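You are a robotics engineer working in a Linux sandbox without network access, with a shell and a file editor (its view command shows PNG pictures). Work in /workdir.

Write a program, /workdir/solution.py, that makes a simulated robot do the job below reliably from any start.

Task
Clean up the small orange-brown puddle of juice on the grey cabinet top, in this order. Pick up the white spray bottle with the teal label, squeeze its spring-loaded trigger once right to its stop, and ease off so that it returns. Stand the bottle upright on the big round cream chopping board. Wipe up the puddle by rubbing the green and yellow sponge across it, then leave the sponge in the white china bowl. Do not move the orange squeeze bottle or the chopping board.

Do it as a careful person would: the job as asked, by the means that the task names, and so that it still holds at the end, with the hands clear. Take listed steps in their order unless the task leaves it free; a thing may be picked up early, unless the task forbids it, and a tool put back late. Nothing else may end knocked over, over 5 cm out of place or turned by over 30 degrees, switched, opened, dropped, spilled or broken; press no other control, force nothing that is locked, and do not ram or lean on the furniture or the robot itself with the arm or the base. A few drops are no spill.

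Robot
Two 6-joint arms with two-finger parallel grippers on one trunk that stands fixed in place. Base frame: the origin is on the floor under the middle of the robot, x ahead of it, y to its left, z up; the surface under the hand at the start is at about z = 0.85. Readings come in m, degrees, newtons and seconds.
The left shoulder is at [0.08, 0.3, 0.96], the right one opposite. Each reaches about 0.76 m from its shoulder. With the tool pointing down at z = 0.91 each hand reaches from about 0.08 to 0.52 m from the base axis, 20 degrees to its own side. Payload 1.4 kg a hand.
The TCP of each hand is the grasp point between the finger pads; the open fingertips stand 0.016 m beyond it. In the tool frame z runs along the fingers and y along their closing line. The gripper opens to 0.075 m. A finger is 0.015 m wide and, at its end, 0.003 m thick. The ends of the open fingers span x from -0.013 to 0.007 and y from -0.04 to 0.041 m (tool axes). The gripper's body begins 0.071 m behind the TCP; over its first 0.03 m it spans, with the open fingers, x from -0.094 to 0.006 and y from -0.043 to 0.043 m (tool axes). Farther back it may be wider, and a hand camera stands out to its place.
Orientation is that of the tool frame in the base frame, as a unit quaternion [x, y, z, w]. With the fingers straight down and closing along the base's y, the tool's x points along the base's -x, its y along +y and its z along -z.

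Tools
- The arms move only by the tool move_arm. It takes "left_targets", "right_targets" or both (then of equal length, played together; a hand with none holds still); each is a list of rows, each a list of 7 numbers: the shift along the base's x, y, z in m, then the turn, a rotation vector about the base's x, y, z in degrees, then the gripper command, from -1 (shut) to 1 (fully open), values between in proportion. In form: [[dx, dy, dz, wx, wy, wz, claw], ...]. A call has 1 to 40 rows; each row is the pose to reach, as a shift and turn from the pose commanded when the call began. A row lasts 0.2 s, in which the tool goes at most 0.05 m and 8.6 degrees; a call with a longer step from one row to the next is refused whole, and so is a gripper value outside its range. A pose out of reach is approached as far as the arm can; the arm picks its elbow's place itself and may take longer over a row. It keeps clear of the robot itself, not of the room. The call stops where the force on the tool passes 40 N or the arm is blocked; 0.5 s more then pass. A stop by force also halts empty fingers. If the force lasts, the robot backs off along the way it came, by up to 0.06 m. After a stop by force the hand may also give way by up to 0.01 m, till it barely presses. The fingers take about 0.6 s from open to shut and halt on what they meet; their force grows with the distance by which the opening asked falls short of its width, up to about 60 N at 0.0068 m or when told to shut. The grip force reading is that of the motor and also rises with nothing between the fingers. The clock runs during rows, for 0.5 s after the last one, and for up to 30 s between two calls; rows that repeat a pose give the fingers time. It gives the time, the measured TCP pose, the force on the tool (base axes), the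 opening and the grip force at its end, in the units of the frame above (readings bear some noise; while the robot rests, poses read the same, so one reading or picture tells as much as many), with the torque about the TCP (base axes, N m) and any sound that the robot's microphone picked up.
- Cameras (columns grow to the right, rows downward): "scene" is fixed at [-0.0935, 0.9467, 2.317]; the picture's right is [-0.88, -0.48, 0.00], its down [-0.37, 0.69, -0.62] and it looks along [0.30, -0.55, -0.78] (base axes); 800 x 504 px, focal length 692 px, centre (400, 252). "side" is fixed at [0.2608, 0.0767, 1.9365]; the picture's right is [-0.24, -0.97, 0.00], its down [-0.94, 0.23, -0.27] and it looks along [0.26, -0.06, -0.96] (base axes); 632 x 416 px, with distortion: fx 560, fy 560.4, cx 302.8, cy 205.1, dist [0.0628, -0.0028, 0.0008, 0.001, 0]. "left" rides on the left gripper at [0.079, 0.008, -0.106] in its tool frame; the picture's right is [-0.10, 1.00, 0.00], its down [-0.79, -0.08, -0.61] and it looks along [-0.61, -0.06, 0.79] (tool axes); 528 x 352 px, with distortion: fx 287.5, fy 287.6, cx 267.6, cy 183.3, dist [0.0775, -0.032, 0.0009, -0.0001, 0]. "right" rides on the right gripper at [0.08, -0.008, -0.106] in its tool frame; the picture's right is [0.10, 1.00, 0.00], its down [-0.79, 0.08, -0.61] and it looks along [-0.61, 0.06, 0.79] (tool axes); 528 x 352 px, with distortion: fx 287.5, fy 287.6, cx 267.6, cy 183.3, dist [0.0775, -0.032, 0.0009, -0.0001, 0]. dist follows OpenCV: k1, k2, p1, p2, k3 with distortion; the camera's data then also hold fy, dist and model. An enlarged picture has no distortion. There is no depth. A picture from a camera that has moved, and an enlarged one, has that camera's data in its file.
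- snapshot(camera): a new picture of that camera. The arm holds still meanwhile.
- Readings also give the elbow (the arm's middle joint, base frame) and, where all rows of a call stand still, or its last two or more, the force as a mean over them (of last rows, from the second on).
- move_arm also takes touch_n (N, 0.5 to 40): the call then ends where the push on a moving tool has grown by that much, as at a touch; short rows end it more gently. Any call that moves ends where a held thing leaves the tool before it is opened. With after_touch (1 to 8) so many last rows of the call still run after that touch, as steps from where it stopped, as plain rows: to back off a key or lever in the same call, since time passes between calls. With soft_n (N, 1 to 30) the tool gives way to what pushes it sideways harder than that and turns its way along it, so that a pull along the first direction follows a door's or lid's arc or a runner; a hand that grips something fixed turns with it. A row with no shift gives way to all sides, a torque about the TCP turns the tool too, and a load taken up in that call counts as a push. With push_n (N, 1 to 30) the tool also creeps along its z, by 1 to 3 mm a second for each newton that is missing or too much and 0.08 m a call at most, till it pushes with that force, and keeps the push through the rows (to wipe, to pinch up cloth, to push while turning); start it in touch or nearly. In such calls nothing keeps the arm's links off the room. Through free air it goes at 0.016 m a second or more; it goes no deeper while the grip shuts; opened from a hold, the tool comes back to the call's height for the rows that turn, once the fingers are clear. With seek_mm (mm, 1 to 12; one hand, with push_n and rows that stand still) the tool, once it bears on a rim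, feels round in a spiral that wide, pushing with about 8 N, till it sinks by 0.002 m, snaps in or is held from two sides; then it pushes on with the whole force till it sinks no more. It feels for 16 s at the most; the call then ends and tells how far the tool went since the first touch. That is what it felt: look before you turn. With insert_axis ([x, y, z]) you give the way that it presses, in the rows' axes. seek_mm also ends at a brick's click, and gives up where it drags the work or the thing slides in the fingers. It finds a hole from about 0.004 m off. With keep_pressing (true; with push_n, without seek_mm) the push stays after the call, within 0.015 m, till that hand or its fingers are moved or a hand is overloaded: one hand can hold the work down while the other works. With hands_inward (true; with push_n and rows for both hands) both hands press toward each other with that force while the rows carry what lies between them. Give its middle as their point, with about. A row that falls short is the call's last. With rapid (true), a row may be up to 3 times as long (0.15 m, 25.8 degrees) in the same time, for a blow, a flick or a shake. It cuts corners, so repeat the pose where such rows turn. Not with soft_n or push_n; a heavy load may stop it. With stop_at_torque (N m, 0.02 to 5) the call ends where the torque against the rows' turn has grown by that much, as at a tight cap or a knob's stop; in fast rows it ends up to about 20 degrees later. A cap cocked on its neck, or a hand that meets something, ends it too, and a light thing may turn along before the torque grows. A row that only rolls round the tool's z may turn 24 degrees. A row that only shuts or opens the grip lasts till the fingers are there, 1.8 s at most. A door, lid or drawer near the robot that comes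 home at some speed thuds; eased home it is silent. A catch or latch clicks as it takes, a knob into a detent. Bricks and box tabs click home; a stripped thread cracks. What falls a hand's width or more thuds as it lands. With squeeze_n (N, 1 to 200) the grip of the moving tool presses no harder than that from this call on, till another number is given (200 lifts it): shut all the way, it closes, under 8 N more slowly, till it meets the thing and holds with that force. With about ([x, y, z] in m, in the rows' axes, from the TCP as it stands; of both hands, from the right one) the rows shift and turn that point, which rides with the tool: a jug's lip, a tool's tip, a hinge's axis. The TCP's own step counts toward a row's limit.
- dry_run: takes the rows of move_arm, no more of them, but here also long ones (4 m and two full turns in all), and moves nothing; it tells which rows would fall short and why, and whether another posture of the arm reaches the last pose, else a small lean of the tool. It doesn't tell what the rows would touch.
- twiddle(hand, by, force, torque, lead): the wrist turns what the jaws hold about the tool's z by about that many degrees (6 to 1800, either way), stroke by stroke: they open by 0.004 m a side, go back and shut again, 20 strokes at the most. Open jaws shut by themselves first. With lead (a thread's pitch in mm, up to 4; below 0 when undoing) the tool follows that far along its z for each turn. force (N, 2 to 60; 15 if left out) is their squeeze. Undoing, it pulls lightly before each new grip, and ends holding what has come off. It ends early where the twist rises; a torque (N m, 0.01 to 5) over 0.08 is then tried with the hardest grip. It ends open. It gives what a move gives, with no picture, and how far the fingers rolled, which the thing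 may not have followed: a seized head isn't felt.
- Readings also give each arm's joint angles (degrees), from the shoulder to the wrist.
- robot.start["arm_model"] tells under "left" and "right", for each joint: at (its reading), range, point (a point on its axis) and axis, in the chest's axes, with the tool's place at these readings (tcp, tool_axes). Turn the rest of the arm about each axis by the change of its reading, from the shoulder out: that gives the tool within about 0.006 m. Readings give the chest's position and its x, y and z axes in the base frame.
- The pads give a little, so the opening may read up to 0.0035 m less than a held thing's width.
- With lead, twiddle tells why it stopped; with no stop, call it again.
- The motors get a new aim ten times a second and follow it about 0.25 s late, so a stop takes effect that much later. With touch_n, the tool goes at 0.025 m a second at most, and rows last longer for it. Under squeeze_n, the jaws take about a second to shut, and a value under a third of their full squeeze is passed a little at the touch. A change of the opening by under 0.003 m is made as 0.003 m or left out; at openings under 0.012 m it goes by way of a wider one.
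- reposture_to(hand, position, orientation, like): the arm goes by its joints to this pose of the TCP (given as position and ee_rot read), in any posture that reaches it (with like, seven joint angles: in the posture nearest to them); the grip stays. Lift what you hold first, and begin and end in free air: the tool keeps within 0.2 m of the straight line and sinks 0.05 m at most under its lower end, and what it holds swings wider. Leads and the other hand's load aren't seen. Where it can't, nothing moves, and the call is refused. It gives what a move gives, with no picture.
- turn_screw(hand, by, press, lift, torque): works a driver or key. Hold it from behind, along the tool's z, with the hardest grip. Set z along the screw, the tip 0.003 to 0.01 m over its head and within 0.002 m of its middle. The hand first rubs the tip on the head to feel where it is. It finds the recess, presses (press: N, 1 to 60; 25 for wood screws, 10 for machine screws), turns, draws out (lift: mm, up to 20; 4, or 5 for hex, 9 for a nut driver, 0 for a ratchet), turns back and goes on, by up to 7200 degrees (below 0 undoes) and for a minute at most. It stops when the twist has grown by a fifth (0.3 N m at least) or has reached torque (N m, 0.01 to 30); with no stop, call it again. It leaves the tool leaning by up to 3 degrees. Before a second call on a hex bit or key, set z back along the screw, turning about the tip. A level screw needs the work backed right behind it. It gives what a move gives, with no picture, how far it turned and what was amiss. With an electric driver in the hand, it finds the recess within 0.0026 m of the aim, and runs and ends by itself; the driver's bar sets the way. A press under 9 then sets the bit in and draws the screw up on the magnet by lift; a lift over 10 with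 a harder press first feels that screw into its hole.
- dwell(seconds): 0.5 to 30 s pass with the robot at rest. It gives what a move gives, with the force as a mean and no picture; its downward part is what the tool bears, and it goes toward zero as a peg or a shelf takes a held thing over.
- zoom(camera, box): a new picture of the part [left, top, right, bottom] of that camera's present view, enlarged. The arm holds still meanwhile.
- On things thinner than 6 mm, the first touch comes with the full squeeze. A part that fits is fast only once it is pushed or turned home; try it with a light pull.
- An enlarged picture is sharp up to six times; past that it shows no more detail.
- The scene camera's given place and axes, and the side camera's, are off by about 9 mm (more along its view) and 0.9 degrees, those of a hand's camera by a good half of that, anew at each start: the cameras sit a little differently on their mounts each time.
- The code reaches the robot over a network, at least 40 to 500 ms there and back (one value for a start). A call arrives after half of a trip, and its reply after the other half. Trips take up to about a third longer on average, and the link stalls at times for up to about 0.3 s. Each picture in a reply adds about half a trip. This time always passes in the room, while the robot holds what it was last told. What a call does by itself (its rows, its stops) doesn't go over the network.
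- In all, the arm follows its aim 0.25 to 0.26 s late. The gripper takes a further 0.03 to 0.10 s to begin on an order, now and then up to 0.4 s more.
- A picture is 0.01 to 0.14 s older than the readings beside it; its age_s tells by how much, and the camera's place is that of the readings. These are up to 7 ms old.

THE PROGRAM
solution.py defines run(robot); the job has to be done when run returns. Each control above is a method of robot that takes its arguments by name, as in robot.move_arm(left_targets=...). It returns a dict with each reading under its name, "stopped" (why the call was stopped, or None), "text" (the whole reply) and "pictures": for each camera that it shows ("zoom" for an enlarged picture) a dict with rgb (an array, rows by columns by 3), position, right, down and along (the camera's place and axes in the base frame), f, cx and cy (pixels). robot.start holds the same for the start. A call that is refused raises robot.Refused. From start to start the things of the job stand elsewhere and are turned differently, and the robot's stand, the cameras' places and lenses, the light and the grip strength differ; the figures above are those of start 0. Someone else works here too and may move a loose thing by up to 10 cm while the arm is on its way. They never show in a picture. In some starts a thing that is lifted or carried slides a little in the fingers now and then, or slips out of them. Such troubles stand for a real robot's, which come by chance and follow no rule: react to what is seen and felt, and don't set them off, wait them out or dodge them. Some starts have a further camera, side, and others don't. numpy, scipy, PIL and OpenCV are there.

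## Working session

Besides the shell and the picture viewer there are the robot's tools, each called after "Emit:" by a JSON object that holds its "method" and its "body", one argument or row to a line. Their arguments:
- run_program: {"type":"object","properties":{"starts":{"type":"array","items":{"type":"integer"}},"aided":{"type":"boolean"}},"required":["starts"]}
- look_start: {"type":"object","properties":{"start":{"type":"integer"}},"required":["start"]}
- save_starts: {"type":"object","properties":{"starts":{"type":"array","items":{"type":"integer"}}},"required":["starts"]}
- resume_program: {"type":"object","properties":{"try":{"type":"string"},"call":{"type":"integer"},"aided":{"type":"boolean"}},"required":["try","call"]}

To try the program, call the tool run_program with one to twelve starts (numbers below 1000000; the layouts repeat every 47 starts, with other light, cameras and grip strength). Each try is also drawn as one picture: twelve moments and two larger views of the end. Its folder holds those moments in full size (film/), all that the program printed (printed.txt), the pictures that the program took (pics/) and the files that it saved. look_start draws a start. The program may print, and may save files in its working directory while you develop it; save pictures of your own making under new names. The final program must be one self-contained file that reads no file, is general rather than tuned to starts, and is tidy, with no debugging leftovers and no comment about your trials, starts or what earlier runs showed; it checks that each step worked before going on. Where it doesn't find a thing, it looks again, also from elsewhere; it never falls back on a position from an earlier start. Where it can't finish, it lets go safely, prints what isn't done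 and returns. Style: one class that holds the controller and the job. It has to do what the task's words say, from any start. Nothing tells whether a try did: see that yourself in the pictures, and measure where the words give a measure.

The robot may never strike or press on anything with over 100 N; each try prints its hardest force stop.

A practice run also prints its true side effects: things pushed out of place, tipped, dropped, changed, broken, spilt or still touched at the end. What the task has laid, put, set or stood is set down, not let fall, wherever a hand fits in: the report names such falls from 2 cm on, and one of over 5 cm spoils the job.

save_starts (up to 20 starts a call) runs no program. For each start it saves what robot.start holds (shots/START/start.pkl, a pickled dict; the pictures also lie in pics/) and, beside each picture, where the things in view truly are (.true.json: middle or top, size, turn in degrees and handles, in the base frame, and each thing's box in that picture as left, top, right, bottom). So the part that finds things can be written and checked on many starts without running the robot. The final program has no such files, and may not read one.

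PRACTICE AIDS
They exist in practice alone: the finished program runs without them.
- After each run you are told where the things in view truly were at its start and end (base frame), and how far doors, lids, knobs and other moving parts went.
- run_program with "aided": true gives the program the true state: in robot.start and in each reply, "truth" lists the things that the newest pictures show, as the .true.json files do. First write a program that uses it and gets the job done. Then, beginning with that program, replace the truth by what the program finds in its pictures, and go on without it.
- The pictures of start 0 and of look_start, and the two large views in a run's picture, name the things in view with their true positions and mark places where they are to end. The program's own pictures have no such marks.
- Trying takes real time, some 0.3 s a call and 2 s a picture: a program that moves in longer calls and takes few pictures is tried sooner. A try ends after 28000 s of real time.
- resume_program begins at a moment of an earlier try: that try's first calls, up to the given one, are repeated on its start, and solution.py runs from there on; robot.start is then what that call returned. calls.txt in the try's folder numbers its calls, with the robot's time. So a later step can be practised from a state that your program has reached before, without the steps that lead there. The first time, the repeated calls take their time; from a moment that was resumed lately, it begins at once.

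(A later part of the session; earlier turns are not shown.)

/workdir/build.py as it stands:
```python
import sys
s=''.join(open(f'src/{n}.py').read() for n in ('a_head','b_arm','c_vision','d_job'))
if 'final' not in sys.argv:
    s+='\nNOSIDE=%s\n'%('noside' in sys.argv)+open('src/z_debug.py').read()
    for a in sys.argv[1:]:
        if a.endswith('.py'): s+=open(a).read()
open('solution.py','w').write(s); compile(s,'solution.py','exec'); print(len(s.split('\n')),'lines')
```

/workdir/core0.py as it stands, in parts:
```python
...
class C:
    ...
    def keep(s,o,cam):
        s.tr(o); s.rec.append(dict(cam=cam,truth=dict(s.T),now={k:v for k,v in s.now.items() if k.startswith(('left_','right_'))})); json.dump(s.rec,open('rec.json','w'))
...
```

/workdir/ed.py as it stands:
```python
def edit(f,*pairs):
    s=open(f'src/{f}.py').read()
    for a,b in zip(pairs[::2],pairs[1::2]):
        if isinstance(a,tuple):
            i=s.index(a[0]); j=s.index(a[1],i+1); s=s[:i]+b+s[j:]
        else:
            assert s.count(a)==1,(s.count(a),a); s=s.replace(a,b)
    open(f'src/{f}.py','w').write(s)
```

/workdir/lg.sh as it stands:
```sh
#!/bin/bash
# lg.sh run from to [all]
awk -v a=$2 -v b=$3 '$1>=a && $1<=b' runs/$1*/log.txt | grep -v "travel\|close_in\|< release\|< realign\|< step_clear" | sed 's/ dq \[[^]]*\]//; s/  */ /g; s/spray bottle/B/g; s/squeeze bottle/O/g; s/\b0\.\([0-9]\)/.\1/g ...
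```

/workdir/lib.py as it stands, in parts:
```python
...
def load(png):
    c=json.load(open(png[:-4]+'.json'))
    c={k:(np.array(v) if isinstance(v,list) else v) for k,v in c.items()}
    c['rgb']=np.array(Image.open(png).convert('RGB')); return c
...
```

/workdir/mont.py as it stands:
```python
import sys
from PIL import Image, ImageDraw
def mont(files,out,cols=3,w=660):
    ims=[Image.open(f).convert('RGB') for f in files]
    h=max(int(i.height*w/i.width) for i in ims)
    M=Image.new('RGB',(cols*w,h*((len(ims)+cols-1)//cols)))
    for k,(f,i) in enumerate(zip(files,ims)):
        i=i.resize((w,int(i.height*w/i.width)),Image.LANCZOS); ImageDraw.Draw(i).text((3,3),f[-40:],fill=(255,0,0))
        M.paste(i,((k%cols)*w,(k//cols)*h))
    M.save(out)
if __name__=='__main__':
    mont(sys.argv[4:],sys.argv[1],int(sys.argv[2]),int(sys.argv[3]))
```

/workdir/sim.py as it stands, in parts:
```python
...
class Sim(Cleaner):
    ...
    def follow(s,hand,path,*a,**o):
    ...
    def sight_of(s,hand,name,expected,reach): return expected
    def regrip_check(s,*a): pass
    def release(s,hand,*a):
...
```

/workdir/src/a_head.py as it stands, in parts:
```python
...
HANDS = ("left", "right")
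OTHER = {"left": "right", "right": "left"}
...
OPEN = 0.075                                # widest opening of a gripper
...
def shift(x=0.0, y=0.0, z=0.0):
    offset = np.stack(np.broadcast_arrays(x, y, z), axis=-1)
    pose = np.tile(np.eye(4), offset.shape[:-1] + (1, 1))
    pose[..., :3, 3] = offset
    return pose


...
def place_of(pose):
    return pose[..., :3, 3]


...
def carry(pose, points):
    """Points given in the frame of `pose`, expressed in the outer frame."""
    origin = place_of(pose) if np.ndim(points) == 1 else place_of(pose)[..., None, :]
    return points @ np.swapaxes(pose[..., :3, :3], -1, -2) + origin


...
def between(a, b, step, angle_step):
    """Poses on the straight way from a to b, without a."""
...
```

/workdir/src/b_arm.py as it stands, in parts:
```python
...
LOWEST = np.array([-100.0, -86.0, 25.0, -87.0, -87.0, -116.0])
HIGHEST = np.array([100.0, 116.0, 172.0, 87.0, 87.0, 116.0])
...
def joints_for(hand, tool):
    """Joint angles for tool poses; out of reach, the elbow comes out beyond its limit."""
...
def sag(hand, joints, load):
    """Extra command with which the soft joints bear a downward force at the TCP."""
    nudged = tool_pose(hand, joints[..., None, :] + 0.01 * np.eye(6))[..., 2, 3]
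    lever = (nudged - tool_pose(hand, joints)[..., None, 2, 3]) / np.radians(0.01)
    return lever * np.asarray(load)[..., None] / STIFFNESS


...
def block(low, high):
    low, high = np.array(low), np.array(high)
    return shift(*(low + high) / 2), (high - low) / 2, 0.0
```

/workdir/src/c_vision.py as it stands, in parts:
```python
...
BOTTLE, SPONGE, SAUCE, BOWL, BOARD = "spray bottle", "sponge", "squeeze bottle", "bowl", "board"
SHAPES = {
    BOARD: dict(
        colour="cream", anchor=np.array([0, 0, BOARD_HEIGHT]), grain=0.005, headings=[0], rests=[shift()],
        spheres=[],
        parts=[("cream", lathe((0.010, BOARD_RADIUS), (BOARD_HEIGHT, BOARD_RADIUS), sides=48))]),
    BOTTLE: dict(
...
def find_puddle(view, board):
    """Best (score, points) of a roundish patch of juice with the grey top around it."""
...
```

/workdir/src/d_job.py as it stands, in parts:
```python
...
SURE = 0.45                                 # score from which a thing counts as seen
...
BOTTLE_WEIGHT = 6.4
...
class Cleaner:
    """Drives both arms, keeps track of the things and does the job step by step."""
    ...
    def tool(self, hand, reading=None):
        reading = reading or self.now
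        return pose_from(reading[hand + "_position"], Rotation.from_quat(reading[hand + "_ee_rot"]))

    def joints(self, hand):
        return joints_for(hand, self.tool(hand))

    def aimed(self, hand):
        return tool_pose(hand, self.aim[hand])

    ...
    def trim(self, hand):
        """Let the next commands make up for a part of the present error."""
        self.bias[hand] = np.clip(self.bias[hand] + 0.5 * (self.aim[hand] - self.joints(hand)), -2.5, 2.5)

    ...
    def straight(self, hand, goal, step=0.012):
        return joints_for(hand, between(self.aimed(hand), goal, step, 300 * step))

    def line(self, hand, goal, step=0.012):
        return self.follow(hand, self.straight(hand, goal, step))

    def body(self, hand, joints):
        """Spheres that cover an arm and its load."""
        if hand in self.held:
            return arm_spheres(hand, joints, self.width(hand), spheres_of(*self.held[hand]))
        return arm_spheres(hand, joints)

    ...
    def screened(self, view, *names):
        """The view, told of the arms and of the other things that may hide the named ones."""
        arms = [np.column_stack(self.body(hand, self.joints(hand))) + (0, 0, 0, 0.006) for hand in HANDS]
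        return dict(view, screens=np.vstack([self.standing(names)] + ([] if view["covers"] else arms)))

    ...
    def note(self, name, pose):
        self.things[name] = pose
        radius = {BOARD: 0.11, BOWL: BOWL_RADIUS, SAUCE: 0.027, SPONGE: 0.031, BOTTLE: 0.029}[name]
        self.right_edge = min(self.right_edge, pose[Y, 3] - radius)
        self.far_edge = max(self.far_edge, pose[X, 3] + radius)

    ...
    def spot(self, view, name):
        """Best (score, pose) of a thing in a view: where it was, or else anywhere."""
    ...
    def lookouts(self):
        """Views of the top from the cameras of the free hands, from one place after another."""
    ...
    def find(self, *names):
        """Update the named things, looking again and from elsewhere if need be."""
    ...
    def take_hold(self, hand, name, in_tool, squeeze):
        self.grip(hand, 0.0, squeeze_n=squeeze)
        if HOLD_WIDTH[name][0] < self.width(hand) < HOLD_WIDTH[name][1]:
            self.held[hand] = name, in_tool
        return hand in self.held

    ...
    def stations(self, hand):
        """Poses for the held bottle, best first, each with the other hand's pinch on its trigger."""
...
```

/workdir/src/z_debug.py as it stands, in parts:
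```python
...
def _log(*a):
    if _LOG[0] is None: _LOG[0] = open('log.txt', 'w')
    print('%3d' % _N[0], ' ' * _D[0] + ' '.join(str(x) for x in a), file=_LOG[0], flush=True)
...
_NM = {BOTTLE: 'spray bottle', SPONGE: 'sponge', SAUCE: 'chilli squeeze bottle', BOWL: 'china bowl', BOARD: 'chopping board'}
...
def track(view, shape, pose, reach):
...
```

```bash
cd /workdir && python pinch.py 017; cat > e1.py <<'E'
from ed import edit
edit('b_arm','''def strain(joints):''','''def within_limits(joints, give):
    """Postures kept to the limits, the elbow's widened by `give`; a stretched arm is drawn in along its line."""
    over = np.maximum(LOWEST[2] - give - joints[..., 2:3], 0)
    return np.clip(joints + over * (0, -0.49, 1, -0.51, 0, 0), LOWEST - (0, 0, give, 0, 0, 0), HIGHEST)


def strain(joints):''')
edit('d_job','path = np.clip(path, LOWEST - (0, 0, 3, 0, 0, 0), HIGHEST)','path = within_limits(np.array(path), 1)',
'told = np.clip(path + sag(hand, path, loads) + self.bias[hand] + leads, LOWEST - (0, 0, 4, 0, 0, 0), HIGHEST)','told = within_limits(path + sag(hand, path, loads) + self.bias[hand] + leads, 4)',
'''        path = self.straight(hand, pose @ inv(self.held[hand][1]))
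''','''        tools = between(self.aimed(hand), pose @ inv(self.held[hand][1]), 0.012, 3.6)
        tools[:, Z, 3] = np.maximum(tools[:, Z, 3], tools[-1, Z, 3])
        path = joints_for(hand, tools)
''',
'''        return len(path) == 1 or self.follow(hand, path)
''','''        if len(path) > 1:
            self.trim(hand)
            return self.follow(hand, path)
        return True

    def check_hold(self, hand):
        """See whether the bottle has slid down in the fingers, and allow for it."""
        in_tool, anchor = self.held[hand][1], SHAPES[BOTTLE]["anchor"]
        expected = self.tool(hand) @ in_tool
        seen = self.sight_of(hand, BOTTLE, expected, 0.02)
        slid = 0.0 if seen is None else anchor[Z] - carry(inv(expected) @ seen, anchor)[Z]
        if slid > 0.004:
            self.held[hand] = BOTTLE, in_tool @ shift(z=-min(slid, 0.02))
''',
'''        if self.follow(hand, joints_for(hand, shift(z=rises) @ self.aimed(hand)), BOTTLE_WEIGHT, (0, 0.5)):
            self.trim(hand)
''','''        self.follow(hand, joints_for(hand, shift(z=rises) @ self.aimed(hand)), BOTTLE_WEIGHT, (0, 0.5))
''',
'''        other = OTHER[hand]
        for station, pinch in''','''        other = OTHER[hand]
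        self.check_hold(hand)
        for station, pinch in''',
'''        board, other = place_of(self.things[BOARD]), OTHER[hand]
''','''        self.check_hold(hand)
        board, other = place_of(self.things[BOARD]), OTHER[hand]
''',
('    def straight(','    def body('),'''    def line(self, hand, goal, step=0.012):
        return self.follow(hand, joints_for(hand, between(self.aimed(hand), goal, step, 300 * step)))

''')
E
python e1.py; grep -n "straight(" src/*.py; cat src/a_head.py; sed -i 's/    def regrip_check(s,\*a): pass/    def trigger_is_back(s,*a): return True/; s/if s.opening\[hand\]>0: s.now\[hand+._grip_width.\]=s.opening\[hand\]/if s.opening[hand]>0: s.now[hand+"_grip_width"]=max(s.opening[hand],.051*(OTHER[hand] in s.held))/' sim.py; timeout 500 python sim.py q 0:60 2>&1 | cut -c1-200 | head
```

```text
017_start47   B x 14 depth -4 z 210 | moved  -3  -0   1 | w 0.0529 f 53.3 click
017_start48   B x 12 depth -6 z 210 | moved  -1   2  -2 | w 0.0502 f 48.2 click
017_start57   B x 14 depth -5 z 211 | moved  -3   2  -1 | w 0.0526 f 49.3 click
"""Squeeze a spray bottle, stand it on a board, wipe up a puddle and put the sponge in a bowl.

Lengths are in metres, angles in degrees and forces in newtons. A pose is a 4 x 4 matrix; most
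helpers also take stacks of them. The fixed cameras give the layout, and every grasp is then
guided by the camera on that hand.
"""
import re
from itertools import product

import cv2
import numpy as np
from numpy.linalg import inv, norm
from scipy.ndimage import map_coordinates
from scipy.spatial import ConvexHull
from scipy.spatial.transform import Rotation

X, Y, Z = range(3)
HANDS = ("left", "right")
OTHER = {"left": "right", "right": "left"}
TOP = 0.85                                  # height of the cabinet top
AREA = ((0.34, 0.90), (-0.50, 0.50))        # the part of it in front of the robot
OPEN = 0.075                                # widest opening of a gripper
BOARD_RADIUS, BOARD_HEIGHT = 0.178, 0.016
BOWL_RADIUS, BOWL_HEIGHT = 0.079, 0.056


# ---------------------------------------------------------------- poses

def shift(x=0.0, y=0.0, z=0.0):
    offset = np.stack(np.broadcast_arrays(x, y, z), axis=-1)
    pose = np.tile(np.eye(4), offset.shape[:-1] + (1, 1))
    pose[..., :3, 3] = offset
    return pose


def turn(axis, degrees):
    angle, a, b = np.radians(degrees), (axis + 1) % 3, (axis + 2) % 3
    pose = np.tile(np.eye(4), np.shape(angle) + (1, 1))
    pose[..., a, a] = pose[..., b, b] = np.cos(angle)
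    pose[..., b, a], pose[..., a, b] = np.sin(angle), -np.sin(angle)
    return pose


def pose_from(position, rotation):
    pose = shift(*np.transpose(position))
    pose[..., :3, :3] = rotation.as_matrix()
    return pose


def pointing(heading, pitch, lean=0.0):
    """Tool orientation that faces `heading`, dips by `pitch` and leans sideways by `lean`."""
    return turn(Z, heading) @ turn(X, lean) @ turn(Y, 90.0 + pitch)


def place_of(pose):
    return pose[..., :3, 3]


def rotation_of(pose):
    return Rotation.from_matrix(pose[..., :3, :3])


def heading_of(pose):
    return np.degrees(np.arctan2(pose[..., 1, 0], pose[..., 0, 0]))


def tilt_of(pose):
    return np.degrees(np.arccos(np.clip(pose[..., 2, 2], -1, 1)))


def carry(pose, points):
    """Points given in the frame of `pose`, expressed in the outer frame."""
    origin = place_of(pose) if np.ndim(points) == 1 else place_of(pose)[..., None, :]
    return points @ np.swapaxes(pose[..., :3, :3], -1, -2) + origin


def apart(a, b):
    """Distance and angle between poses."""
    cosine = ((a[..., :3, :3] * b[..., :3, :3]).sum(axis=(-1, -2)) - 1) / 2
    return norm(place_of(a) - place_of(b), axis=-1), np.degrees(np.arccos(np.clip(cosine, -1, 1)))


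def between(a, b, step, angle_step):
    """Poses on the straight way from a to b, without a."""
    distance, angle = apart(a, b)
    count = int(max(1, np.ceil(distance / step), np.ceil(angle / angle_step)))
    share = np.arange(1, count + 1)[:, None] / count
    swing = (rotation_of(b) * rotation_of(a).inv()).as_rotvec()
    return pose_from(place_of(a) + share * (place_of(b) - place_of(a)),
                     Rotation.from_rotvec(share * swing) * rotation_of(a))


def combinations(*ranges):
    """One flat array for each range; together they list every combination of values."""
    return [grid.ravel() for grid in np.meshgrid(*ranges, indexing="ij")]


def cheapest(cost, count=None):
    """Indices of the lowest finite costs, in rising order."""
    return np.argsort(cost)[:np.isfinite(cost).sum()][:count]


def ramp(value, low, high):
    return np.clip((value - low) / (high - low), 0, 1)
```

```bash
cd /workdir && cat > src/y_fault.py <<'E'

# fault injection (debug only): open the fingers part way through one move
_PH=['']; _FIRED=[]
def _phase(n):
    f=getattr(Cleaner,n)
    def w(self,*a,**k):
        _PH[0]=n; _PH[1:]=[0]
        return f(self,*a,**k)
    setattr(Cleaner,n,w)
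for _n in 'pick_bottle squeeze_trigger stand_on_board pick_sponge wipe check_puddle put_in_bowl'.split(): _phase(_n)
_FAULTS={(.656,-.072):[('stand_on_board',1,.25),('wipe',1,.3)],(.611,-.118):[('squeeze_trigger',1,.5),('wipe',4,.4)],
 (.63,-.1):[('stand_on_board',1,.6),('put_in_bowl',1,.35)],(.625,-.077):[('stand_on_board',1,.1),('check_puddle',1,.3)],
 (.64,-.141):[('stand_on_board',1,.4),('wipe',1,.75)],(.647,-.082):[('stand_on_board',1,.8),('put_in_bowl',1,.6)]}
class _Faulty:
    def __init__(s,r):
        s.r=r; s.plan=_FAULTS.get(tuple([t for t in r.start['truth'] if t['name']=='spray bottle'][0]['centre'][:2]),[])
    def __getattr__(s,n): return getattr(s.r,n)
    def zoom(s,**k):
        o=s.r.zoom(**k)
        if not _FIRED and _N[0]<8: _log('zoom keys',list(o))
        return o
    def move_arm(s,**k):
        if len(_PH)>1: _PH[1]+=1
        for f in s.plan:
            if f not in _FIRED and list(f[:2])==_PH:
                _FIRED.append(f); key=[x for x in k if 'targets' in x][0]; rows=k[key]; n=int(len(rows)*f[2]); _log('FAULT',f,n,len(rows))
                s.r.move_arm(**{key:rows[:n]+[r[:6]+[1] for r in rows[n:]]})
                return s.r.move_arm(**{key:[[0]*6+[-1]]})
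        return s.r.move_arm(**k)
_run=run
def run(robot): _run(_Faulty(robot))
E
python build.py src/y_fault.py
```

```text
1636 lines
```

Emit:
{"method": "run_program", "body": {
  "starts": [60,63,67,69,71,75],
  "aided": true
}}

```text
start 60: the program ran to its end; ended at 240 s after 124 calls; force stops 0; side effects: none; picture: runs/018_start60/film.png
truly, at the start (base frame, m): spray bottle middle [0.656, -0.072, 0.985], turned -168.0 degrees; spray bottle trigger middle [0.692, -0.065, 1.075], turned to -0.0 degrees (shut 0.0, open 20.0); chopping board middle [0.636, 0.211, 0.858], turned 172.0 degrees; sponge middle [0.481, -0.195, 0.867]; china bowl middle [0.673, -0.32, 0.878], turned 83.0 degrees; chilli squeeze bottle middle [0.477, -0.347, 0.956], turned 98.0 degrees; cabinet drawer middle [0.549, 0.233, 0.688], slid to 0.0 (shut 0.0, open 0.26); sink scraper middle [0.628, 0.496, 0.859], turned -88.0 degrees; freezer door middle [0.337, -0.665, 1.005], turned to 0.0 degrees (shut 0.0, open 110.0)
truly, at the end (base frame, m): spray bottle middle [0.59, 0.155, 1.001], turned -136.0 degrees; spray bottle trigger middle [0.617, 0.181, 1.092], turned to -0.0 degrees (shut 0.0, open 20.0); chopping board middle [0.636, 0.211, 0.858], turned 172.0 degrees; sponge middle [0.677, -0.319, 0.877]; china bowl middle [0.673, -0.32, 0.878], turned 83.0 degrees; chilli squeeze bottle middle [0.477, -0.347, 0.956], turned 98.0 degrees; spice jar middle [0.463, -0.478, 1.28], turned -118.0 degrees; spice jar middle [0.515, -0.446, 1.278], turned -115.0 degrees; spice jar lid middle [0.463, -0.478, 1.327], turned -118.0 degrees; spice jar lid middle [0.515, -0.446, 1.323], turned -115.0 degrees; spice jar middle [0.442, -0.54, 1.278],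 turned -132.0 degrees; spice jar lid middle [0.442, -0.54, 1.323], turned -132.0 degrees; spice jar middle [0.522, -0.522, 1.28], turned -120.0 degrees; spice jar middle [0.57, -0.483, 1.284], turned -110.0 degrees; freezer door middle [0.337, -0.665, 1.005], turned to 0.0 degrees (shut 0.0, open 110.0); cabinet drawer middle [0.549, 0.233, 0.688], slid to 0.0 (shut 0.0, open 0.26)
truly, parts that move: spray bottle trigger turns from 0 (shut) to 20 (open) degrees: -0 at the start, -0 to 20 on the way, -0 at the end; cabinet drawer slides from 0 (shut) to 260 (open) mm: 0 at the start, 0 to 0 on the way, 0 at the end; freezer door turns from 0 (shut) to 110 (open) degrees: 0 at the start, 0 to 0 on the way, 0 at the end; tall cabinet door turns from 0 (shut) to 88 (open) degrees: 0 at the start, 0 to 0 on the way, 0 at the end
The spray bottle slipped out of the right hand.
The sponge slipped out of the right hand.
The job is done.

start 63: the program ran to its end; ended at 195 s after 106 calls; force stops 0; side effects: none; picture: runs/018_start63/film.png
truly, at the start (base frame, m): spray bottle middle [0.611, -0.118, 0.985], turned 157.0 degrees; spray bottle trigger middle [0.645, -0.132, 1.075], turned to -0.0 degrees (shut 0.0, open 20.0); chopping board middle [0.588, 0.166, 0.858], turned 82.0 degrees; sponge middle [0.465, -0.285, 0.866]; china bowl middle [0.694, -0.361, 0.878], turned -83.0 degrees; chilli squeeze bottle middle [0.502, -0.406, 0.955], turned -156.0 degrees; cabinet drawer middle [0.499, 0.183, 0.688], slid to 0.0 (shut 0.0, open 0.26); sink scraper middle [0.578, 0.446, 0.859], turned -88.0 degrees; dish soap bottle middle [0.732, 0.482, 0.957], turned -40.0 degrees; tall cabinet door middle [0.394, -0.221, 0.466], turned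 to 0.0 degrees (shut 0.0, open 88.0); spice jar middle [0.465, -0.496, 1.278], turned -115.0 degrees; sink colander middle [0.525, 0.722, 0.818], turned -90.0 degrees; freezer door middle [0.287, -0.715, 1.005], turned to 0.0 degrees (shut 0.0, open 110.0)
truly, at the end (base frame, m): spray bottle middle [0.573, 0.133, 1.001], turned -139.0 degrees; spray bottle trigger middle [0.6, 0.158, 1.092], turned to -0.0 degrees (shut 0.0, open 20.0); chopping board middle [0.588, 0.166, 0.858], turned 83.0 degrees; sponge middle [0.699, -0.371, 0.88]; china bowl middle [0.694, -0.361, 0.878], turned -83.0 degrees; chilli squeeze bottle middle [0.502, -0.406, 0.955], turned -156.0 degrees; spice jar middle [0.465, -0.496, 1.278], turned -115.0 degrees; spice jar middle [0.413, -0.528, 1.28], turned -118.0 degrees; sink scraper middle [0.578, 0.446, 0.859], turned -88.0 degrees; spice jar lid middle [0.465, -0.496, 1.323], turned -115.0 degrees; spice jar lid middle [0.413, -0.528, 1.327], turned -118.0 degrees; cabinet drawer middle [0.499, 0.183, 0.688], slid to 0.0 (shut 0.0, open 0.26); spice jar middle [0.392, -0.59, 1.278], turned -132.0 degrees; spice jar middle [0.52, -0.533, 1.284], turned -110.0 degrees
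truly, parts that move: spray bottle trigger turns from 0 (shut) to 20 (open) degrees: -0 at the start, -0 to 20 on the way, -0 at the end; cabinet drawer slides from 0 (shut) to 260 (open) mm: 0 at the start, 0 to 0 on the way, 0 at the end; tall cabinet door turns from 0 (shut) to 88 (open) degrees: 0 at the start, 0 to 0 on the way, 0 at the end; freezer door turns from 0 (shut) to 110 (open) degrees: 0 at the start, 0 to 0 on the way, 0 at the end; sink tap knob turns from 0 (shut) to 120 (open) degrees: 0 at the start, 0 to 0 on the way, 0 at the end
The spray bottle slipped out of the right hand.
The job is done.

start 67: the program ran to its end; ended at 271 s after 149 calls; force stops 0; side effects: none; picture: runs/018_start67/film.png
truly, at the start (base frame, m): spray bottle middle [0.63, -0.1, 0.985], turned -52.0 degrees; spray bottle trigger middle [0.608, -0.071, 1.075], turned to -0.0 degrees (shut 0.0, open 20.0); chopping board middle [0.646, 0.224, 0.858], turned -73.0 degrees; sponge middle [0.49, -0.245, 0.867]; china bowl middle [0.704, -0.312, 0.878], turned -88.0 degrees; chilli squeeze bottle middle [0.465, -0.354, 0.956], turned 124.0 degrees; cabinet drawer middle [0.549, 0.233, 0.688], slid to 0.0 (shut 0.0, open 0.26); sink scraper middle [0.628, 0.496, 0.859], turned -88.0 degrees; freezer door middle [0.337, -0.665, 1.005], turned to 0.0 degrees (shut 0.0, open 110.0)
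truly, at the end (base frame, m): spray bottle middle [0.645, 0.217, 1.001], turned -41.0 degrees; spray bottle trigger middle [0.618, 0.241, 1.092], turned to -0.0 degrees (shut 0.0, open 20.0); chopping board middle [0.646, 0.224, 0.858], turned -73.0 degrees; sponge middle [0.708, -0.312, 0.876]; china bowl middle [0.704, -0.312, 0.878], turned -88.0 degrees; chilli squeeze bottle middle [0.465, -0.354, 0.956], turned 124.0 degrees; spice jar middle [0.463, -0.478, 1.28], turned -118.0 degrees; spice jar middle [0.515, -0.446, 1.278], turned -115.0 degrees; spice jar lid middle [0.463, -0.478, 1.327], turned -118.0 degrees; spice jar lid middle [0.515, -0.446, 1.323], turned -115.0 degrees; spice jar middle [0.442, -0.54, 1.278], turned -132.0 degrees; cabinet drawer middle [0.549, 0.233, 0.688], slid to 0.0 (shut 0.0, open 0.26); spice jar lid middle [0.442, -0.54, 1.323], turned -132.0 degrees; spice jar middle [0.522, -0.522, 1.28], turned -120.0 degrees; spice jar middle [0.57, -0.483, 1.284], turned -110.0 degrees; freezer door middle [0.337, -0.665, 1.005], turned to 0.0 degrees (shut 0.0, open 110.0)
truly, parts that move: spray bottle trigger turns from 0 (shut) to 20 (open) degrees: -0 at the start, -0 to 20 on the way, -0 at the end; cabinet drawer slides from 0 (shut) to 260 (open) mm: 0 at the start, 0 to 0 on the way, 0 at the end; freezer door turns from 0 (shut) to 110 (open) degrees: 0 at the start, 0 to 0 on the way, 0 at the end; sink tap knob turns from 0 (shut) to 120 (open) degrees: 0 at the start, 0 to 0 on the way, 0 at the end; tall cabinet door turns from 0 (shut) to 88 (open) degrees: 0 at the start, 0 to 0 on the way, 0 at the end
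The spray bottle slipped out of the left hand.
The sponge slipped out of the right hand.
The job is done.

start 69: the program ran to its end; ended at 676 s after 290 calls; force stops 0; side effects: corner spray tipped; corner spray on the floor; corner spray was dropped, not set down; bench sponge was laid on the spill, not wiped over it; picture: runs/018_start69/film.png
truly, at the start (base frame, m): spray bottle middle [0.625, -0.077, 0.985], turned -90.0 degrees; spray bottle trigger middle [0.625, -0.041, 1.075], turned to -0.0 degrees (shut 0.0, open 20.0); chopping board middle [0.661, 0.203, 0.858], turned 12.0 degrees; sponge middle [0.491, -0.232, 0.867]; china bowl middle [0.685, -0.294, 0.878], turned -154.0 degrees; chilli squeeze bottle middle [0.474, -0.347, 0.956], turned -70.0 degrees; cabinet drawer middle [0.549, 0.233, 0.688], slid to 0.0 (shut 0.0, open 0.26); sink scraper middle [0.628, 0.496, 0.859], turned -88.0 degrees; freezer door middle [0.337, -0.665, 1.005], turned to 0.0 degrees (shut 0.0, open 110.0)
truly, at the end (base frame, m): spray bottle middle [-0.37, -0.147, 0.027], turned -160.0 degrees; chopping board middle [0.661, 0.203, 0.858], turned 12.0 degrees; sponge middle [0.491, -0.232, 0.867]; china bowl middle [0.685, -0.294, 0.878], turned -154.0 degrees; chilli squeeze bottle middle [0.474, -0.347, 0.956], turned -70.0 degrees; spice jar middle [0.463, -0.478, 1.28], turned -118.0 degrees; spice jar middle [0.515, -0.446, 1.278], turned -115.0 degrees; spice jar lid middle [0.463, -0.478, 1.327], turned -118.0 degrees; spice jar lid middle [0.515, -0.446, 1.323], turned -115.0 degrees; spice jar middle [0.442, -0.54, 1.278], turned -132.0 degrees; spice jar lid middle [0.442, -0.54, 1.323], turned -132.0 degrees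; spice jar middle [0.522, -0.522, 1.28], turned -120.0 degrees; spice jar middle [0.57, -0.483, 1.284], turned -110.0 degrees; cabinet drawer middle [0.549, 0.233, 0.688], slid to 0.0 (shut 0.0, open 0.26)
truly, parts that move: spray bottle trigger turns from 0 (shut) to 20 (open) degrees: -0 at the start, -0 to 20 on the way, -0 at the end; cabinet drawer slides from 0 (shut) to 260 (open) mm: 0 at the start, 0 to 0 on the way, 0 at the end; freezer door turns from 0 (shut) to 110 (open) degrees: 0 at the start, 0 to 0 on the way, 0 at the end
The spray bottle slipped out of the right hand.
Stopping: the spray bottle could not be handled
Not done: stand the bottle on the board; wipe up the puddle; leave the sponge in the bowl.

start 71: the program ran to its end; ended at 1059 s after 295 calls; force stops 0; side effects: corner spray tipped; corner spray was dropped, not set down; bench sponge was laid on the spill, not wiped over it; spray bottle was let fall 14 cm into its place; picture: runs/018_start71/film.png
truly, at the start (base frame, m): spray bottle middle [0.64, -0.141, 0.985], turned 149.0 degrees; spray bottle trigger middle [0.671, -0.16, 1.075], turned to -0.0 degrees (shut 0.0, open 20.0); chopping board middle [0.596, 0.16, 0.858], turned 102.0 degrees; sponge middle [0.56, -0.265, 0.866]; china bowl middle [0.746, -0.311, 0.878], turned -74.0 degrees; chilli squeeze bottle middle [0.54, -0.391, 0.955], turned 121.0 degrees; cabinet drawer middle [0.549, 0.183, 0.688], slid to 0.0 (shut 0.0, open 0.26); sink scraper middle [0.628, 0.446, 0.859], turned -88.0 degrees; tall cabinet door middle [0.444, -0.221, 0.466], turned to 0.0 degrees (shut 0.0, open 88.0); dish soap bottle middle [0.782, 0.482, 0.957], turned -40.0 degrees; freezer door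 middle [0.337, -0.715, 1.005], turned to 0.0 degrees (shut 0.0, open 110.0)
truly, at the end (base frame, m): spray bottle middle [0.634, -0.205, 0.879], turned -177.0 degrees; spray bottle trigger middle [0.674, -0.293, 0.871], turned to -0.0 degrees (shut 0.0, open 20.0); chopping board middle [0.596, 0.16, 0.858], turned 102.0 degrees; sponge middle [0.581, -0.282, 0.876]; china bowl middle [0.761, -0.31, 0.878], turned -74.0 degrees; chilli squeeze bottle middle [0.54, -0.391, 0.955], turned 121.0 degrees; spice jar middle [0.463, -0.528, 1.28], turned -118.0 degrees; spice jar middle [0.515, -0.496, 1.278], turned -115.0 degrees; spice jar lid middle [0.463, -0.528, 1.327], turned -118.0 degrees; spice jar lid middle [0.515, -0.496, 1.323], turned -115.0 degrees
truly, parts that move: spray bottle trigger turns from 0 (shut) to 20 (open) degrees: -0 at the start, -0 to 20 on the way, -0 at the end; cabinet drawer slides from 0 (shut) to 260 (open) mm: 0 at the start, 0 to 0 on the way, 0 at the end; tall cabinet door turns from 0 (shut) to 88 (open) degrees: 0 at the start, 0 to 0 on the way, 0 at the end; freezer door turns from 0 (shut) to 110 (open) degrees: 0 at the start, 0 to 0 on the way, 0 at the end
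The spray bottle slipped out of the right hand.
Stopping: the spray bottle could not be handled
Not done: stand the bottle on the board; wipe up the puddle; leave the sponge in the bowl.

start 75: the program ran to its end; ended at 176 s after 83 calls; force stops 0; side effects: none; picture: runs/018_start75/film.png
truly, at the start (base frame, m): spray bottle middle [0.647, -0.082, 0.985], turned -26.0 degrees; spray bottle trigger middle [0.614, -0.066, 1.075], turned to -0.0 degrees (shut 0.0, open 20.0); chopping board middle [0.606, 0.193, 0.858], turned 0.0 degrees; sponge middle [0.521, -0.247, 0.866]; china bowl middle [0.7, -0.25, 0.878], turned 71.0 degrees; chilli squeeze bottle middle [0.48, -0.36, 0.956], turned 71.0 degrees; cabinet drawer middle [0.549, 0.233, 0.688], slid to 0.0 (shut 0.0, open 0.26); sink scraper middle [0.628, 0.496, 0.859], turned -88.0 degrees; freezer door middle [0.337, -0.665, 1.005], turned to 0.0 degrees (shut 0.0, open 110.0); dish soap bottle middle [0.782, 0.532, 0.957], turned -40.0 degrees
truly, at the end (base frame, m): spray bottle middle [0.578, 0.106, 1.001], turned 37.0 degrees; spray bottle trigger middle [0.549, 0.084, 1.092], turned to -0.0 degrees (shut 0.0, open 20.0); chopping board middle [0.606, 0.193, 0.858], turned 0.0 degrees; sponge middle [0.72, -0.275, 0.898]; china bowl middle [0.7, -0.25, 0.878], turned 71.0 degrees; chilli squeeze bottle middle [0.48, -0.36, 0.956], turned 71.0 degrees; spice jar middle [0.463, -0.478, 1.28], turned -118.0 degrees; spice jar middle [0.515, -0.446, 1.278], turned -115.0 degrees; spice jar lid middle [0.463, -0.478, 1.327], turned -118.0 degrees; spice jar lid middle [0.515, -0.446, 1.323], turned -115.0 degrees; cabinet drawer middle [0.549, 0.233, 0.688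], slid to 0.0 (shut 0.0, open 0.26); spice jar middle [0.57, -0.483, 1.284], turned -110.0 degrees; freezer door middle [0.337, -0.665, 1.005], turned to 0.0 degrees (shut 0.0, open 110.0)
truly, parts that move: spray bottle trigger turns from 0 (shut) to 20 (open) degrees: -0 at the start, -0 to 20 on the way, -0 at the end; cabinet drawer slides from 0 (shut) to 260 (open) mm: 0 at the start, 0 to 0 on the way, 0 at the end; freezer door turns from 0 (shut) to 110 (open) degrees: 0 at the start, 0 to 0 on the way, 0 at the end; tall cabinet door turns from 0 (shut) to 88 (open) degrees: 0 at the start, 0 to 0 on the way, 0 at the end
The spray bottle slipped out of the right hand.
The sponge slipped out of the right hand.
The job is done.
```

```bash
cd /workdir && grep -h "zoom keys" runs/018_start69/log.txt | head -1 | cut -c1-300; for r in 018_start69 018_start71; do n=$(grep FAULT runs/$r/log.txt | head -1 | awk '{print $1}'); ./lg.sh $r $n $((n+12)) | grep -v "route\|track\|spot [Osb]" | head -22; done; python - <<'E'
import glob
from mont import mont
fs=[]
for r in ('018_start69','018_start71'):
    n=[int(l.split()[0]) for l in open(f'runs/{r}/log.txt') if 'FAULT' in l][0]
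    z=sorted(glob.glob(f'runs/{r}/pics/*zoom*.png')); calls=[l.split() for l in open(f'runs/{r}/calls.txt')]
    k=sum(1 for c in calls if c[0].isdigit() and int(c[0])<=n+1 and 'zoom' in c[-1]); fs+=z[k:k+2]
fs+=sorted(glob.glob('runs/018_start75/pics/*zoom*.png'))[-1:]+sorted(glob.glob('runs/018_start63/pics/*zoom*.png'))[-1:]
mont(fs,'v/a.png',3,560)
E
```

```text
  6  zoom keys ['stopped', 'text', '1.18 times; it has an f, cx and cy of its own', 'truth', 'pictures']
 38 INTOOL B [ -3. 11. 145.] z 1.04 tilt 1
 38 < sight_of right B = <.6058 -.0749 .8950 o 68 2 3> TRUE [.606, -.073, 1.04] yaw -112.0 tilt 1 trig -.0 
 38 FAULT ('stand_on_board', 1, .1) 1 19
 39 . 84.1 r 19 <.5877 .1333 1.2706 t 40 -16 3> e [-15 -11 109] F1 lag7 w .0 35.7 
 40 < stand_on_board = (left,right) 
 40 > release right [ 0 0 -1.] .1
 41 . 85.7 r 2 <.5877 .1331 1.2705 t 40 -16 3> e [-15 -12 109] F2 lag7 w .0746 .1 
 42 . 88.5 r 11 <.5266 .0799 1.1599 t 40 0 2> e [ 1 -1 -2] F9 lag6 w .0746 .0 
 43 < spot B = (.08035,<.4918 .2207 .8500 o 60 0 0>) TRUE [-.37, -.147, .027] yaw -160.0 tilt 91 trig -.0 
 44 < spot B = (.03911,<.7346 -.0403 .8500 o 32 0 0>) TRUE [-.37, -.147, .027] yaw -160.0 tilt 91 trig -.0 
 45 . 97.5 r 13 <.2951 -.2240 1.0599 t 18 28 -0> e [-1 -1 1] F2 lag4 w .0746 .0 
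 46 < spot B = (.1203,<.5297 .1959 .8500 o 63 0 0>) TRUE [-.37, -.147, .027] yaw -160.0 tilt 91 trig -.0 3s
 47 < spot B = (.07872,<.7348 .0081 .8500 o -30 0 0>) TRUE [-.37, -.147, .027] yaw -160.0 tilt 91 trig -.0 
 48 < spot B = (.1206,<.5034 .3165 .8500 o 73 0 0>) TRUE [-.37, -.147, .027] yaw -160.0 tilt 91 trig -.0 3s
 49 < spot B = (.08164,<.7349 .0077 .8500 o -30 0 0>) TRUE [-.37, -.147, .027] yaw -160.0 tilt 91 trig -.0 
 50 . 112.4 r 11 <.4048 -.1823 1.1055 t 25 69 -1> e [-1 2 1] F3 lag4 w .0746 .0 
 43 INTOOL B [ -3. 3. 136.] z 1.028 tilt 2
 43 < sight_of right B = <.5897 -.1036 .8919 o 19 3 0> TRUE [.596, -.1, 1.028] yaw -159.0 tilt 2 trig -.0 
 43 FAULT ('stand_on_board', 1, .4) 8 21
 44 . 108.6 r 21 <.5610 .1374 1.2612 t 40 -11 1> e [-10 -5 102] F13 lag4 w .0 36.6 
 45 < stand_on_board = (left,right) 
 45 > release right [ 0 0 -1.] .1
 46 . 111.5 r 2 <.5611 .1369 1.2618 t 40 -11 1> e [-10 -6 102] F1 lag5 w .0749 .1 
 47 . 114.6 r 11 <.4947 .0795 1.1640 t 40 5 0> e [ 0 1 -4] F10 lag7 w .0749 .1 
 48 < spot B = (.2714,<.5901 .1076 .8500 o -59 0 0>) TRUE [.634, -.205, .879] yaw -177.0 tilt 91 trig -.0 6s
 49 < spot B = (.3875,<.6650 -.1319 .8500 o -176 0 0>) TRUE [.634, -.205, .879] yaw -177.0 tilt 91 trig -.0 6s
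 50 . 132.0 r 12 <.2967 -.2263 1.0620 t 18 28 0> e [ 1 -3 3] F3 lag7 w .0749 .1 
 51 < spot B = (.286,<.5968 .1094 .8500 o -29 0 0>) TRUE [.634, -.205, .879] yaw -177.0 tilt 91 trig -.0 6s
 52 < spot B = (.4114,<.6649 -.1318 .8500 o -176 0 0>) TRUE [.634, -.205, .879] yaw -177.0 tilt 91 trig -.0 7s
 53 < spot B = (.2914,<.5898 .1076 .8500 o -59 0 0>) TRUE [.634, -.205, .879] yaw -177.0 tilt 91 trig -.0 6s
 54 < spot B = (.407,<.6650 -.1329 .8500 o -177 0 0>) TRUE [.634, -.205, .879] yaw -177.0 tilt 91 trig -.0 7s
 55 . 163.3 r 11 <.4039 -.1833 1.1058 t 25 69 -1> e [-2 1 1] F8 lag5 w .0749 .0 
```

View /workdir/v/a.png

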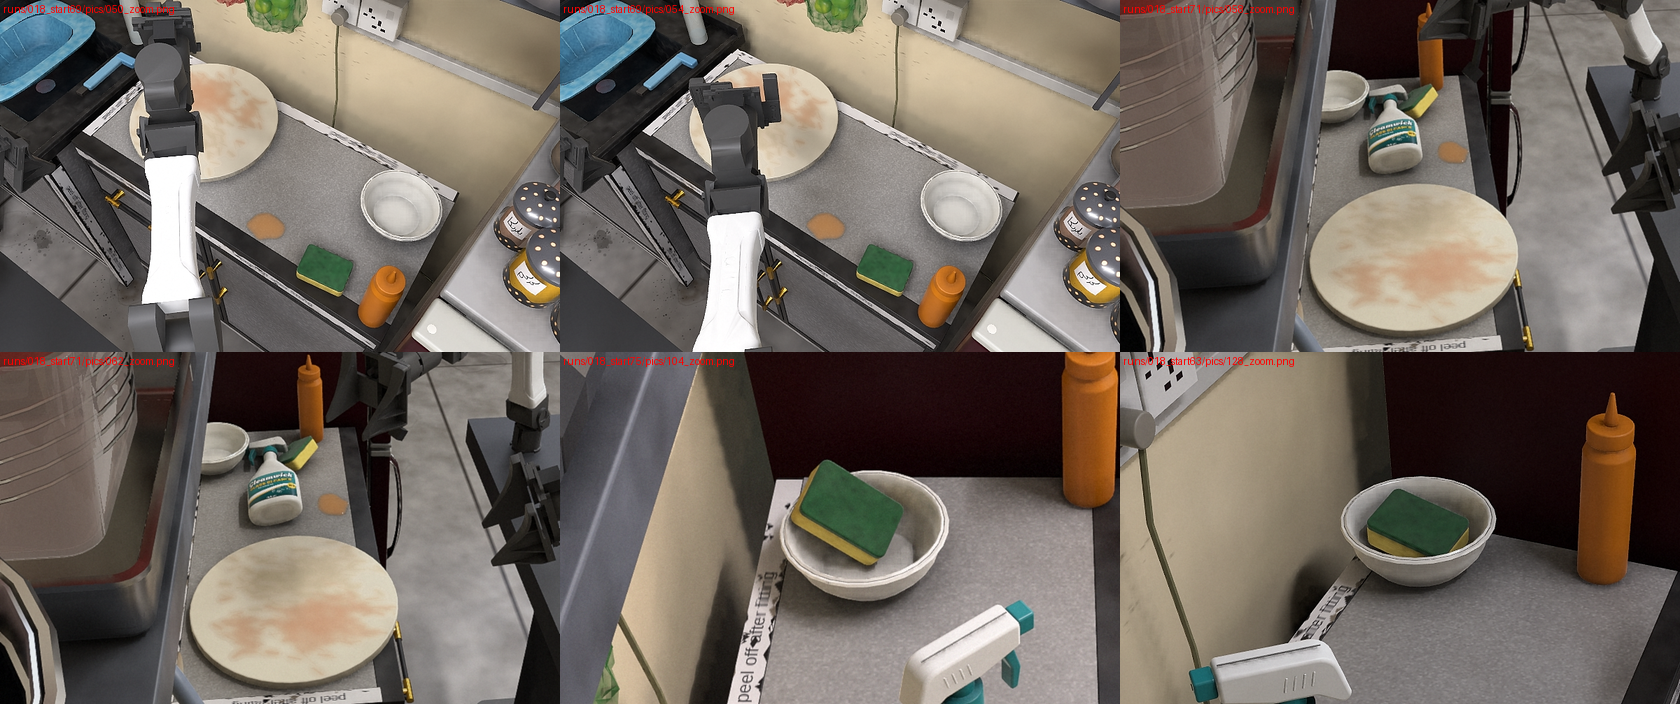

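```bash
cd /workdir && for r in 018_start69 018_start71; do ./lg.sh $r 50 85 | grep "spot B\|sight_of\|> pick\|stop" | cut -c1-75 | head -16; done; python - <<'E'
import glob,re
exec(open('tv.py').read().split("if __name__")[0])
for r in sorted(glob.glob('runs/018*')):
    L=open(r+'/log.txt').read().split('\n'); out=[]
    for l in L:
        if '> squeeze_trigger' in l or '> stand_on_board' in l:
            view,col,pose,reach=pickle.load(open(r+'/fit_%03d.pkl'%(int(l.split()[0])+1),'rb')); s,p=track(view,SHAPES[BOTTLE],pose,reach); a=SHAPES[BOTTLE]['anchor']
            out.append('%.2f %s'%(s,np.round(1000*(carry(inv(pose)@p,a)-a))))
    print(r,*out)
E
```

```text
 52 < spot B = (.4015,<.3913 .0348 .8500 o 45 0 0>) TRUE [-.37, -.147, .027
 55 < spot B = (0,None) TRUE [-.37, -.147, .027] yaw -160.0 tilt 91 trig -.
 58 < spot B = (.4679,<.3668 .0667 .8500 o 75 0 0>) TRUE [-.37, -.147, .027
 58 > pick_bottle (left,right)
 59 < spot B = (.1219,<.5036 .3161 .8500 o 75 0 0>) TRUE [-.37, -.147, .027
 60 < spot B = (.03488,<.7243 .0358 .8500 o -46 0 0>) TRUE [-.37, -.147, .0
 61 < spot B = (.08571,<.5311 .1958 .8500 o 63 0 0>) TRUE [-.37, -.147, .02
 62 < spot B = (.07149,<.7308 .0098 .8500 o -29 0 0>) TRUE [-.37, -.147, .0
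 65 < spot B = (.44,<.3906 .0303 .8500 o 48 0 0>) TRUE [-.37, -.147, .027] 
 68 < spot B = (0,None) TRUE [-.37, -.147, .027] yaw -160.0 tilt 91 trig -.
 71 < spot B = (.5204,<.3664 .0654 .8500 o 93 0 0>) TRUE [-.37, -.147, .027
 75 < spot B = (.1248,<.5274 .1971 .8500 o 61 0 0>) TRUE [-.37, -.147, .027
 76 < spot B = (.06741,<.7284 .0134 .8500 o -30 0 0>) TRUE [-.37, -.147, .0
 77 < sight_of left B = None TRUE [-.37, -.147, .027] yaw -160.0 tilt 91 tr
 78 > pick_bottle (left,right)
 79 < spot B = (.111,<.5298 .1972 .8500 o 62 0 0>) TRUE [-.37, -.147, .027]
 51 < spot B = (.286,<.5968 .1094 .8500 o -29 0 0>) TRUE [.634, -.205, .879
 52 < spot B = (.4114,<.6649 -.1318 .8500 o -176 0 0>) TRUE [.634, -.205, .
 53 < spot B = (.2914,<.5898 .1076 .8500 o -59 0 0>) TRUE [.634, -.205, .87
 54 < spot B = (.407,<.6650 -.1329 .8500 o -177 0 0>) TRUE [.634, -.205, .8
 57 < spot B = (.2493,<.4327 .0301 .8500 o 97 0 0>) TRUE [.634, -.205, .879
 60 < spot B = (.3366,<.4195 -.1730 .8500 o 4 0 0>) TRUE [.634, -.205, .879
 63 < spot B = (.5235,<.3688 .0308 .8500 o 26 0 0>) TRUE [.634, -.205, .879
 63 > pick_bottle (left,right)
 64 < spot B = (.2918,<.5899 .1076 .8500 o -59 0 0>) TRUE [.634, -.205, .87
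 65 < spot B = (.3674,<.5637 -.0610 .8500 o -87 0 0>) TRUE [.634, -.205, .8
 66 < spot B = (.2873,<.5900 .1075 .8500 o -59 0 0>) TRUE [.634, -.205, .87
 67 < spot B = (.359,<.5634 -.0611 .8500 o -87 0 0>) TRUE [.634, -.205, .87
 70 < spot B = (.27,<.3812 .0160 .8500 o 41 0 0>) TRUE [.634, -.205, .879] 
 73 < spot B = (.3307,<.4177 -.1746 .8500 o 5 0 0>) TRUE [.634, -.205, .879
 76 < spot B = (.5001,<.3684 .0283 .8500 o 26 0 0>) TRUE [.634, -.205, .879
 80 < spot B = (.2888,<.5900 .1075 .8500 o -59 0 0>) TRUE [.634, -.205, .87
runs/018_start60 0.75 [-3.  1.  2.] 0.75 [-1.  0.  2.] 0.78 [-2.  0.  5.]
runs/018_start63 0.82 [-3. -1.  9.] 0.75 [-0. -1. 11.] 0.74 [ 2. -1. 11.]
runs/018_start67 0.77 [-1.  0. 18.] 0.77 [-1.  0. 18.] 0.84 [-1. -0.  9.]
runs/018_start69 0.85 [ -0.   2. -15.] 0.82 [1. 2. 0.]
runs/018_start71 0.82 [-2. -1. -5.] 0.80 [-2. -0. -0.]
runs/018_start75 0.74 [-1.  1.  6.] 0.74 [-0. -0.  5.]
```

```bash
cd /workdir && cat > e1.py <<'E'
from ed import edit
edit('a_head','AREA = ((0.34, 0.90), (-0.50, 0.50)) ','AREA = ((0.37, 0.90), (-0.50, 0.50)) ')
edit('d_job',('    def check_hold(','    def stations('),'''    def collar_depth(self, hand, seen):
        """How far below the TCP the bottle's collar is."""
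        return self.tool(hand)[Z, 3] - carry(seen, SHAPES[BOTTLE]["anchor"])[Z]

    def check_hold(self, hand):
        """See whether the bottle has slid down in the fingers, and allow for it."""
        in_tool = self.held[hand][1]
        seen = self.sight_of(hand, BOTTLE, self.tool(hand) @ in_tool, 0.03)
        slid = 0.0 if seen is None else min(self.collar_depth(hand, seen) - self.hang, 0.02)
        if slid > 0.004:
            self.held[hand], self.hang = (BOTTLE, in_tool @ shift(z=-slid)), self.hang + slid

''',
'''        if not self.take_hold(hand, BOTTLE, inv(hold), 200):''','''        self.hang = self.collar_depth(hand, seen)
        if not self.take_hold(hand, BOTTLE, inv(hold), 200):''',
'''                if score > SURE:
                    self.note(name, pose)
                    missing.remove(name)''','''                if score > CERTAIN:
                    self.note(name, pose)
                    missing.remove(name)''',
'best[name] < SURE + 0.15]','best[name] < CERTAIN]',
('SURE = 0.45','SQUEEZE = '),'''SURE, CERTAIN = 0.45, 0.6                   # scores from which a thing counts as seen, and as clearly seen
PARKED = {"left": np.array([-5.0, -50, 135, 33, 0, 0]), "right": np.array([18.0, -50, 135, 33, 0, 0])}
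TRUNK = block((-1, -1, 0), (0.115, 1, 1.0))
BACK = np.array([0.0, 0.0, -1.0])           # the way a tool withdraws, in its own frame
CAMERA = np.array([0.085, 0.0, -0.118])     # middle of a hand's camera, in the tool frame
HEAD = shift(0.002, 0, 0.254)               # where the spray bottle is held
TRIGGER = shift(0.013, 0, 0.212)            # middle between its trigger and the back of its collar
PINCH_WIDTH = (0.038, 0.054)                # across the collar and the trigger at its stop
CARRY_HEIGHT = 0.055                        # of the bottle's foot above the top
BOTTLE_WEIGHT = 6.4
HOLD_WIDTH = {BOTTLE: (0.019, 0.029), SPONGE: (0.022, 0.064)}

''',
('        self.bias = {hand','        self.to_do ='),'''        self.bias = {hand: np.zeros(6) for hand in HANDS}               # added to it against a lasting error
        self.lead = {hand: np.zeros(6) for hand in HANDS}               # added to it against friction
        self.load = dict.fromkeys(HANDS, 0.0)                           # downward force on each hand
        self.opening = dict.fromkeys(HANDS, OPEN)
        self.mount = {hand: shift() for hand in HANDS}                  # error of each hand camera
        self.offset = {camera: np.zeros(3) for camera in ("scene", "side")
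                       if camera in robot.start["pictures"]}            # error of each fixed camera
        self.grey = {}                                                  # colour in which each sees the top
        self.things, self.puddle = {}, None                             # poses by name, and wet points
        self.held = {}                                                  # hand: (name, pose in the tool)
        self.hang = 0.0                                                 # of the held bottle's collar below the TCP
        self.trigger = TRIGGER                                          # where the next pinch is aimed
        self.right_edge = place_of(self.tool("right"))[Y] - 0.055       # bounds of what is known to be free
        self.far_edge = 0.7
''',
'except (RuntimeError, self.robot.Refused) as trouble:','except Exception as trouble:')
E
python e1.py; cat > src/y_look.py <<'E'

_prep=Cleaner.prepare
def _p(self):
    _prep(self); self.find(*SHAPES); keep=dict(self.things)
    for v in self.lookouts():
        out=[]
        for n in SHAPES:
            self.things={k:p for k,p in keep.items() if k!=n}
            s,p=self.spot(v,n); out.append('%s %.2f %s'%(n[:3],s,'' if p is None else np.round(100*(place_of(p)-_T[_NM[n]]['centre'])[:2])))
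        self.things=dict(keep); s,p=find_puddle(self.screened(v),keep[BOARD]); _log('LOOK',*out,'pud %.2f'%s,'' if p is None else p.mean(0)[:2])
Cleaner.prepare=_p
_ONCE=set()
_lb=Cleaner.locate_bottle
def _l(self):
    _lb(self)
    if 1 not in _ONCE: _ONCE.add(1); self.things[BOTTLE]=shift(0,.07)@self.things[BOTTLE]
Cleaner.locate_bottle=_l
_sg=Cleaner.sponge_grasps
def _g(self,h):
    if 2 not in _ONCE: _ONCE.add(2); self.things[SPONGE]=shift(.03,.07)@self.things[SPONGE]
    return _sg(self,h)
Cleaner.sponge_grasps=_g
E
python - <<'E'
s=open('src/z_debug.py').read()
s=s.replace("def run(robot):\n    c =","_print = print\ndef print(*a, **k):\n    if a[0] == 'Stopping:': _log(_tb.format_exc())\n    _print(*a, **k)\ndef run(robot):\n    c =")
open('src/z_debug.py','w').write(s)
E
python build.py src/y_look.py
```

```text
1637 lines
```

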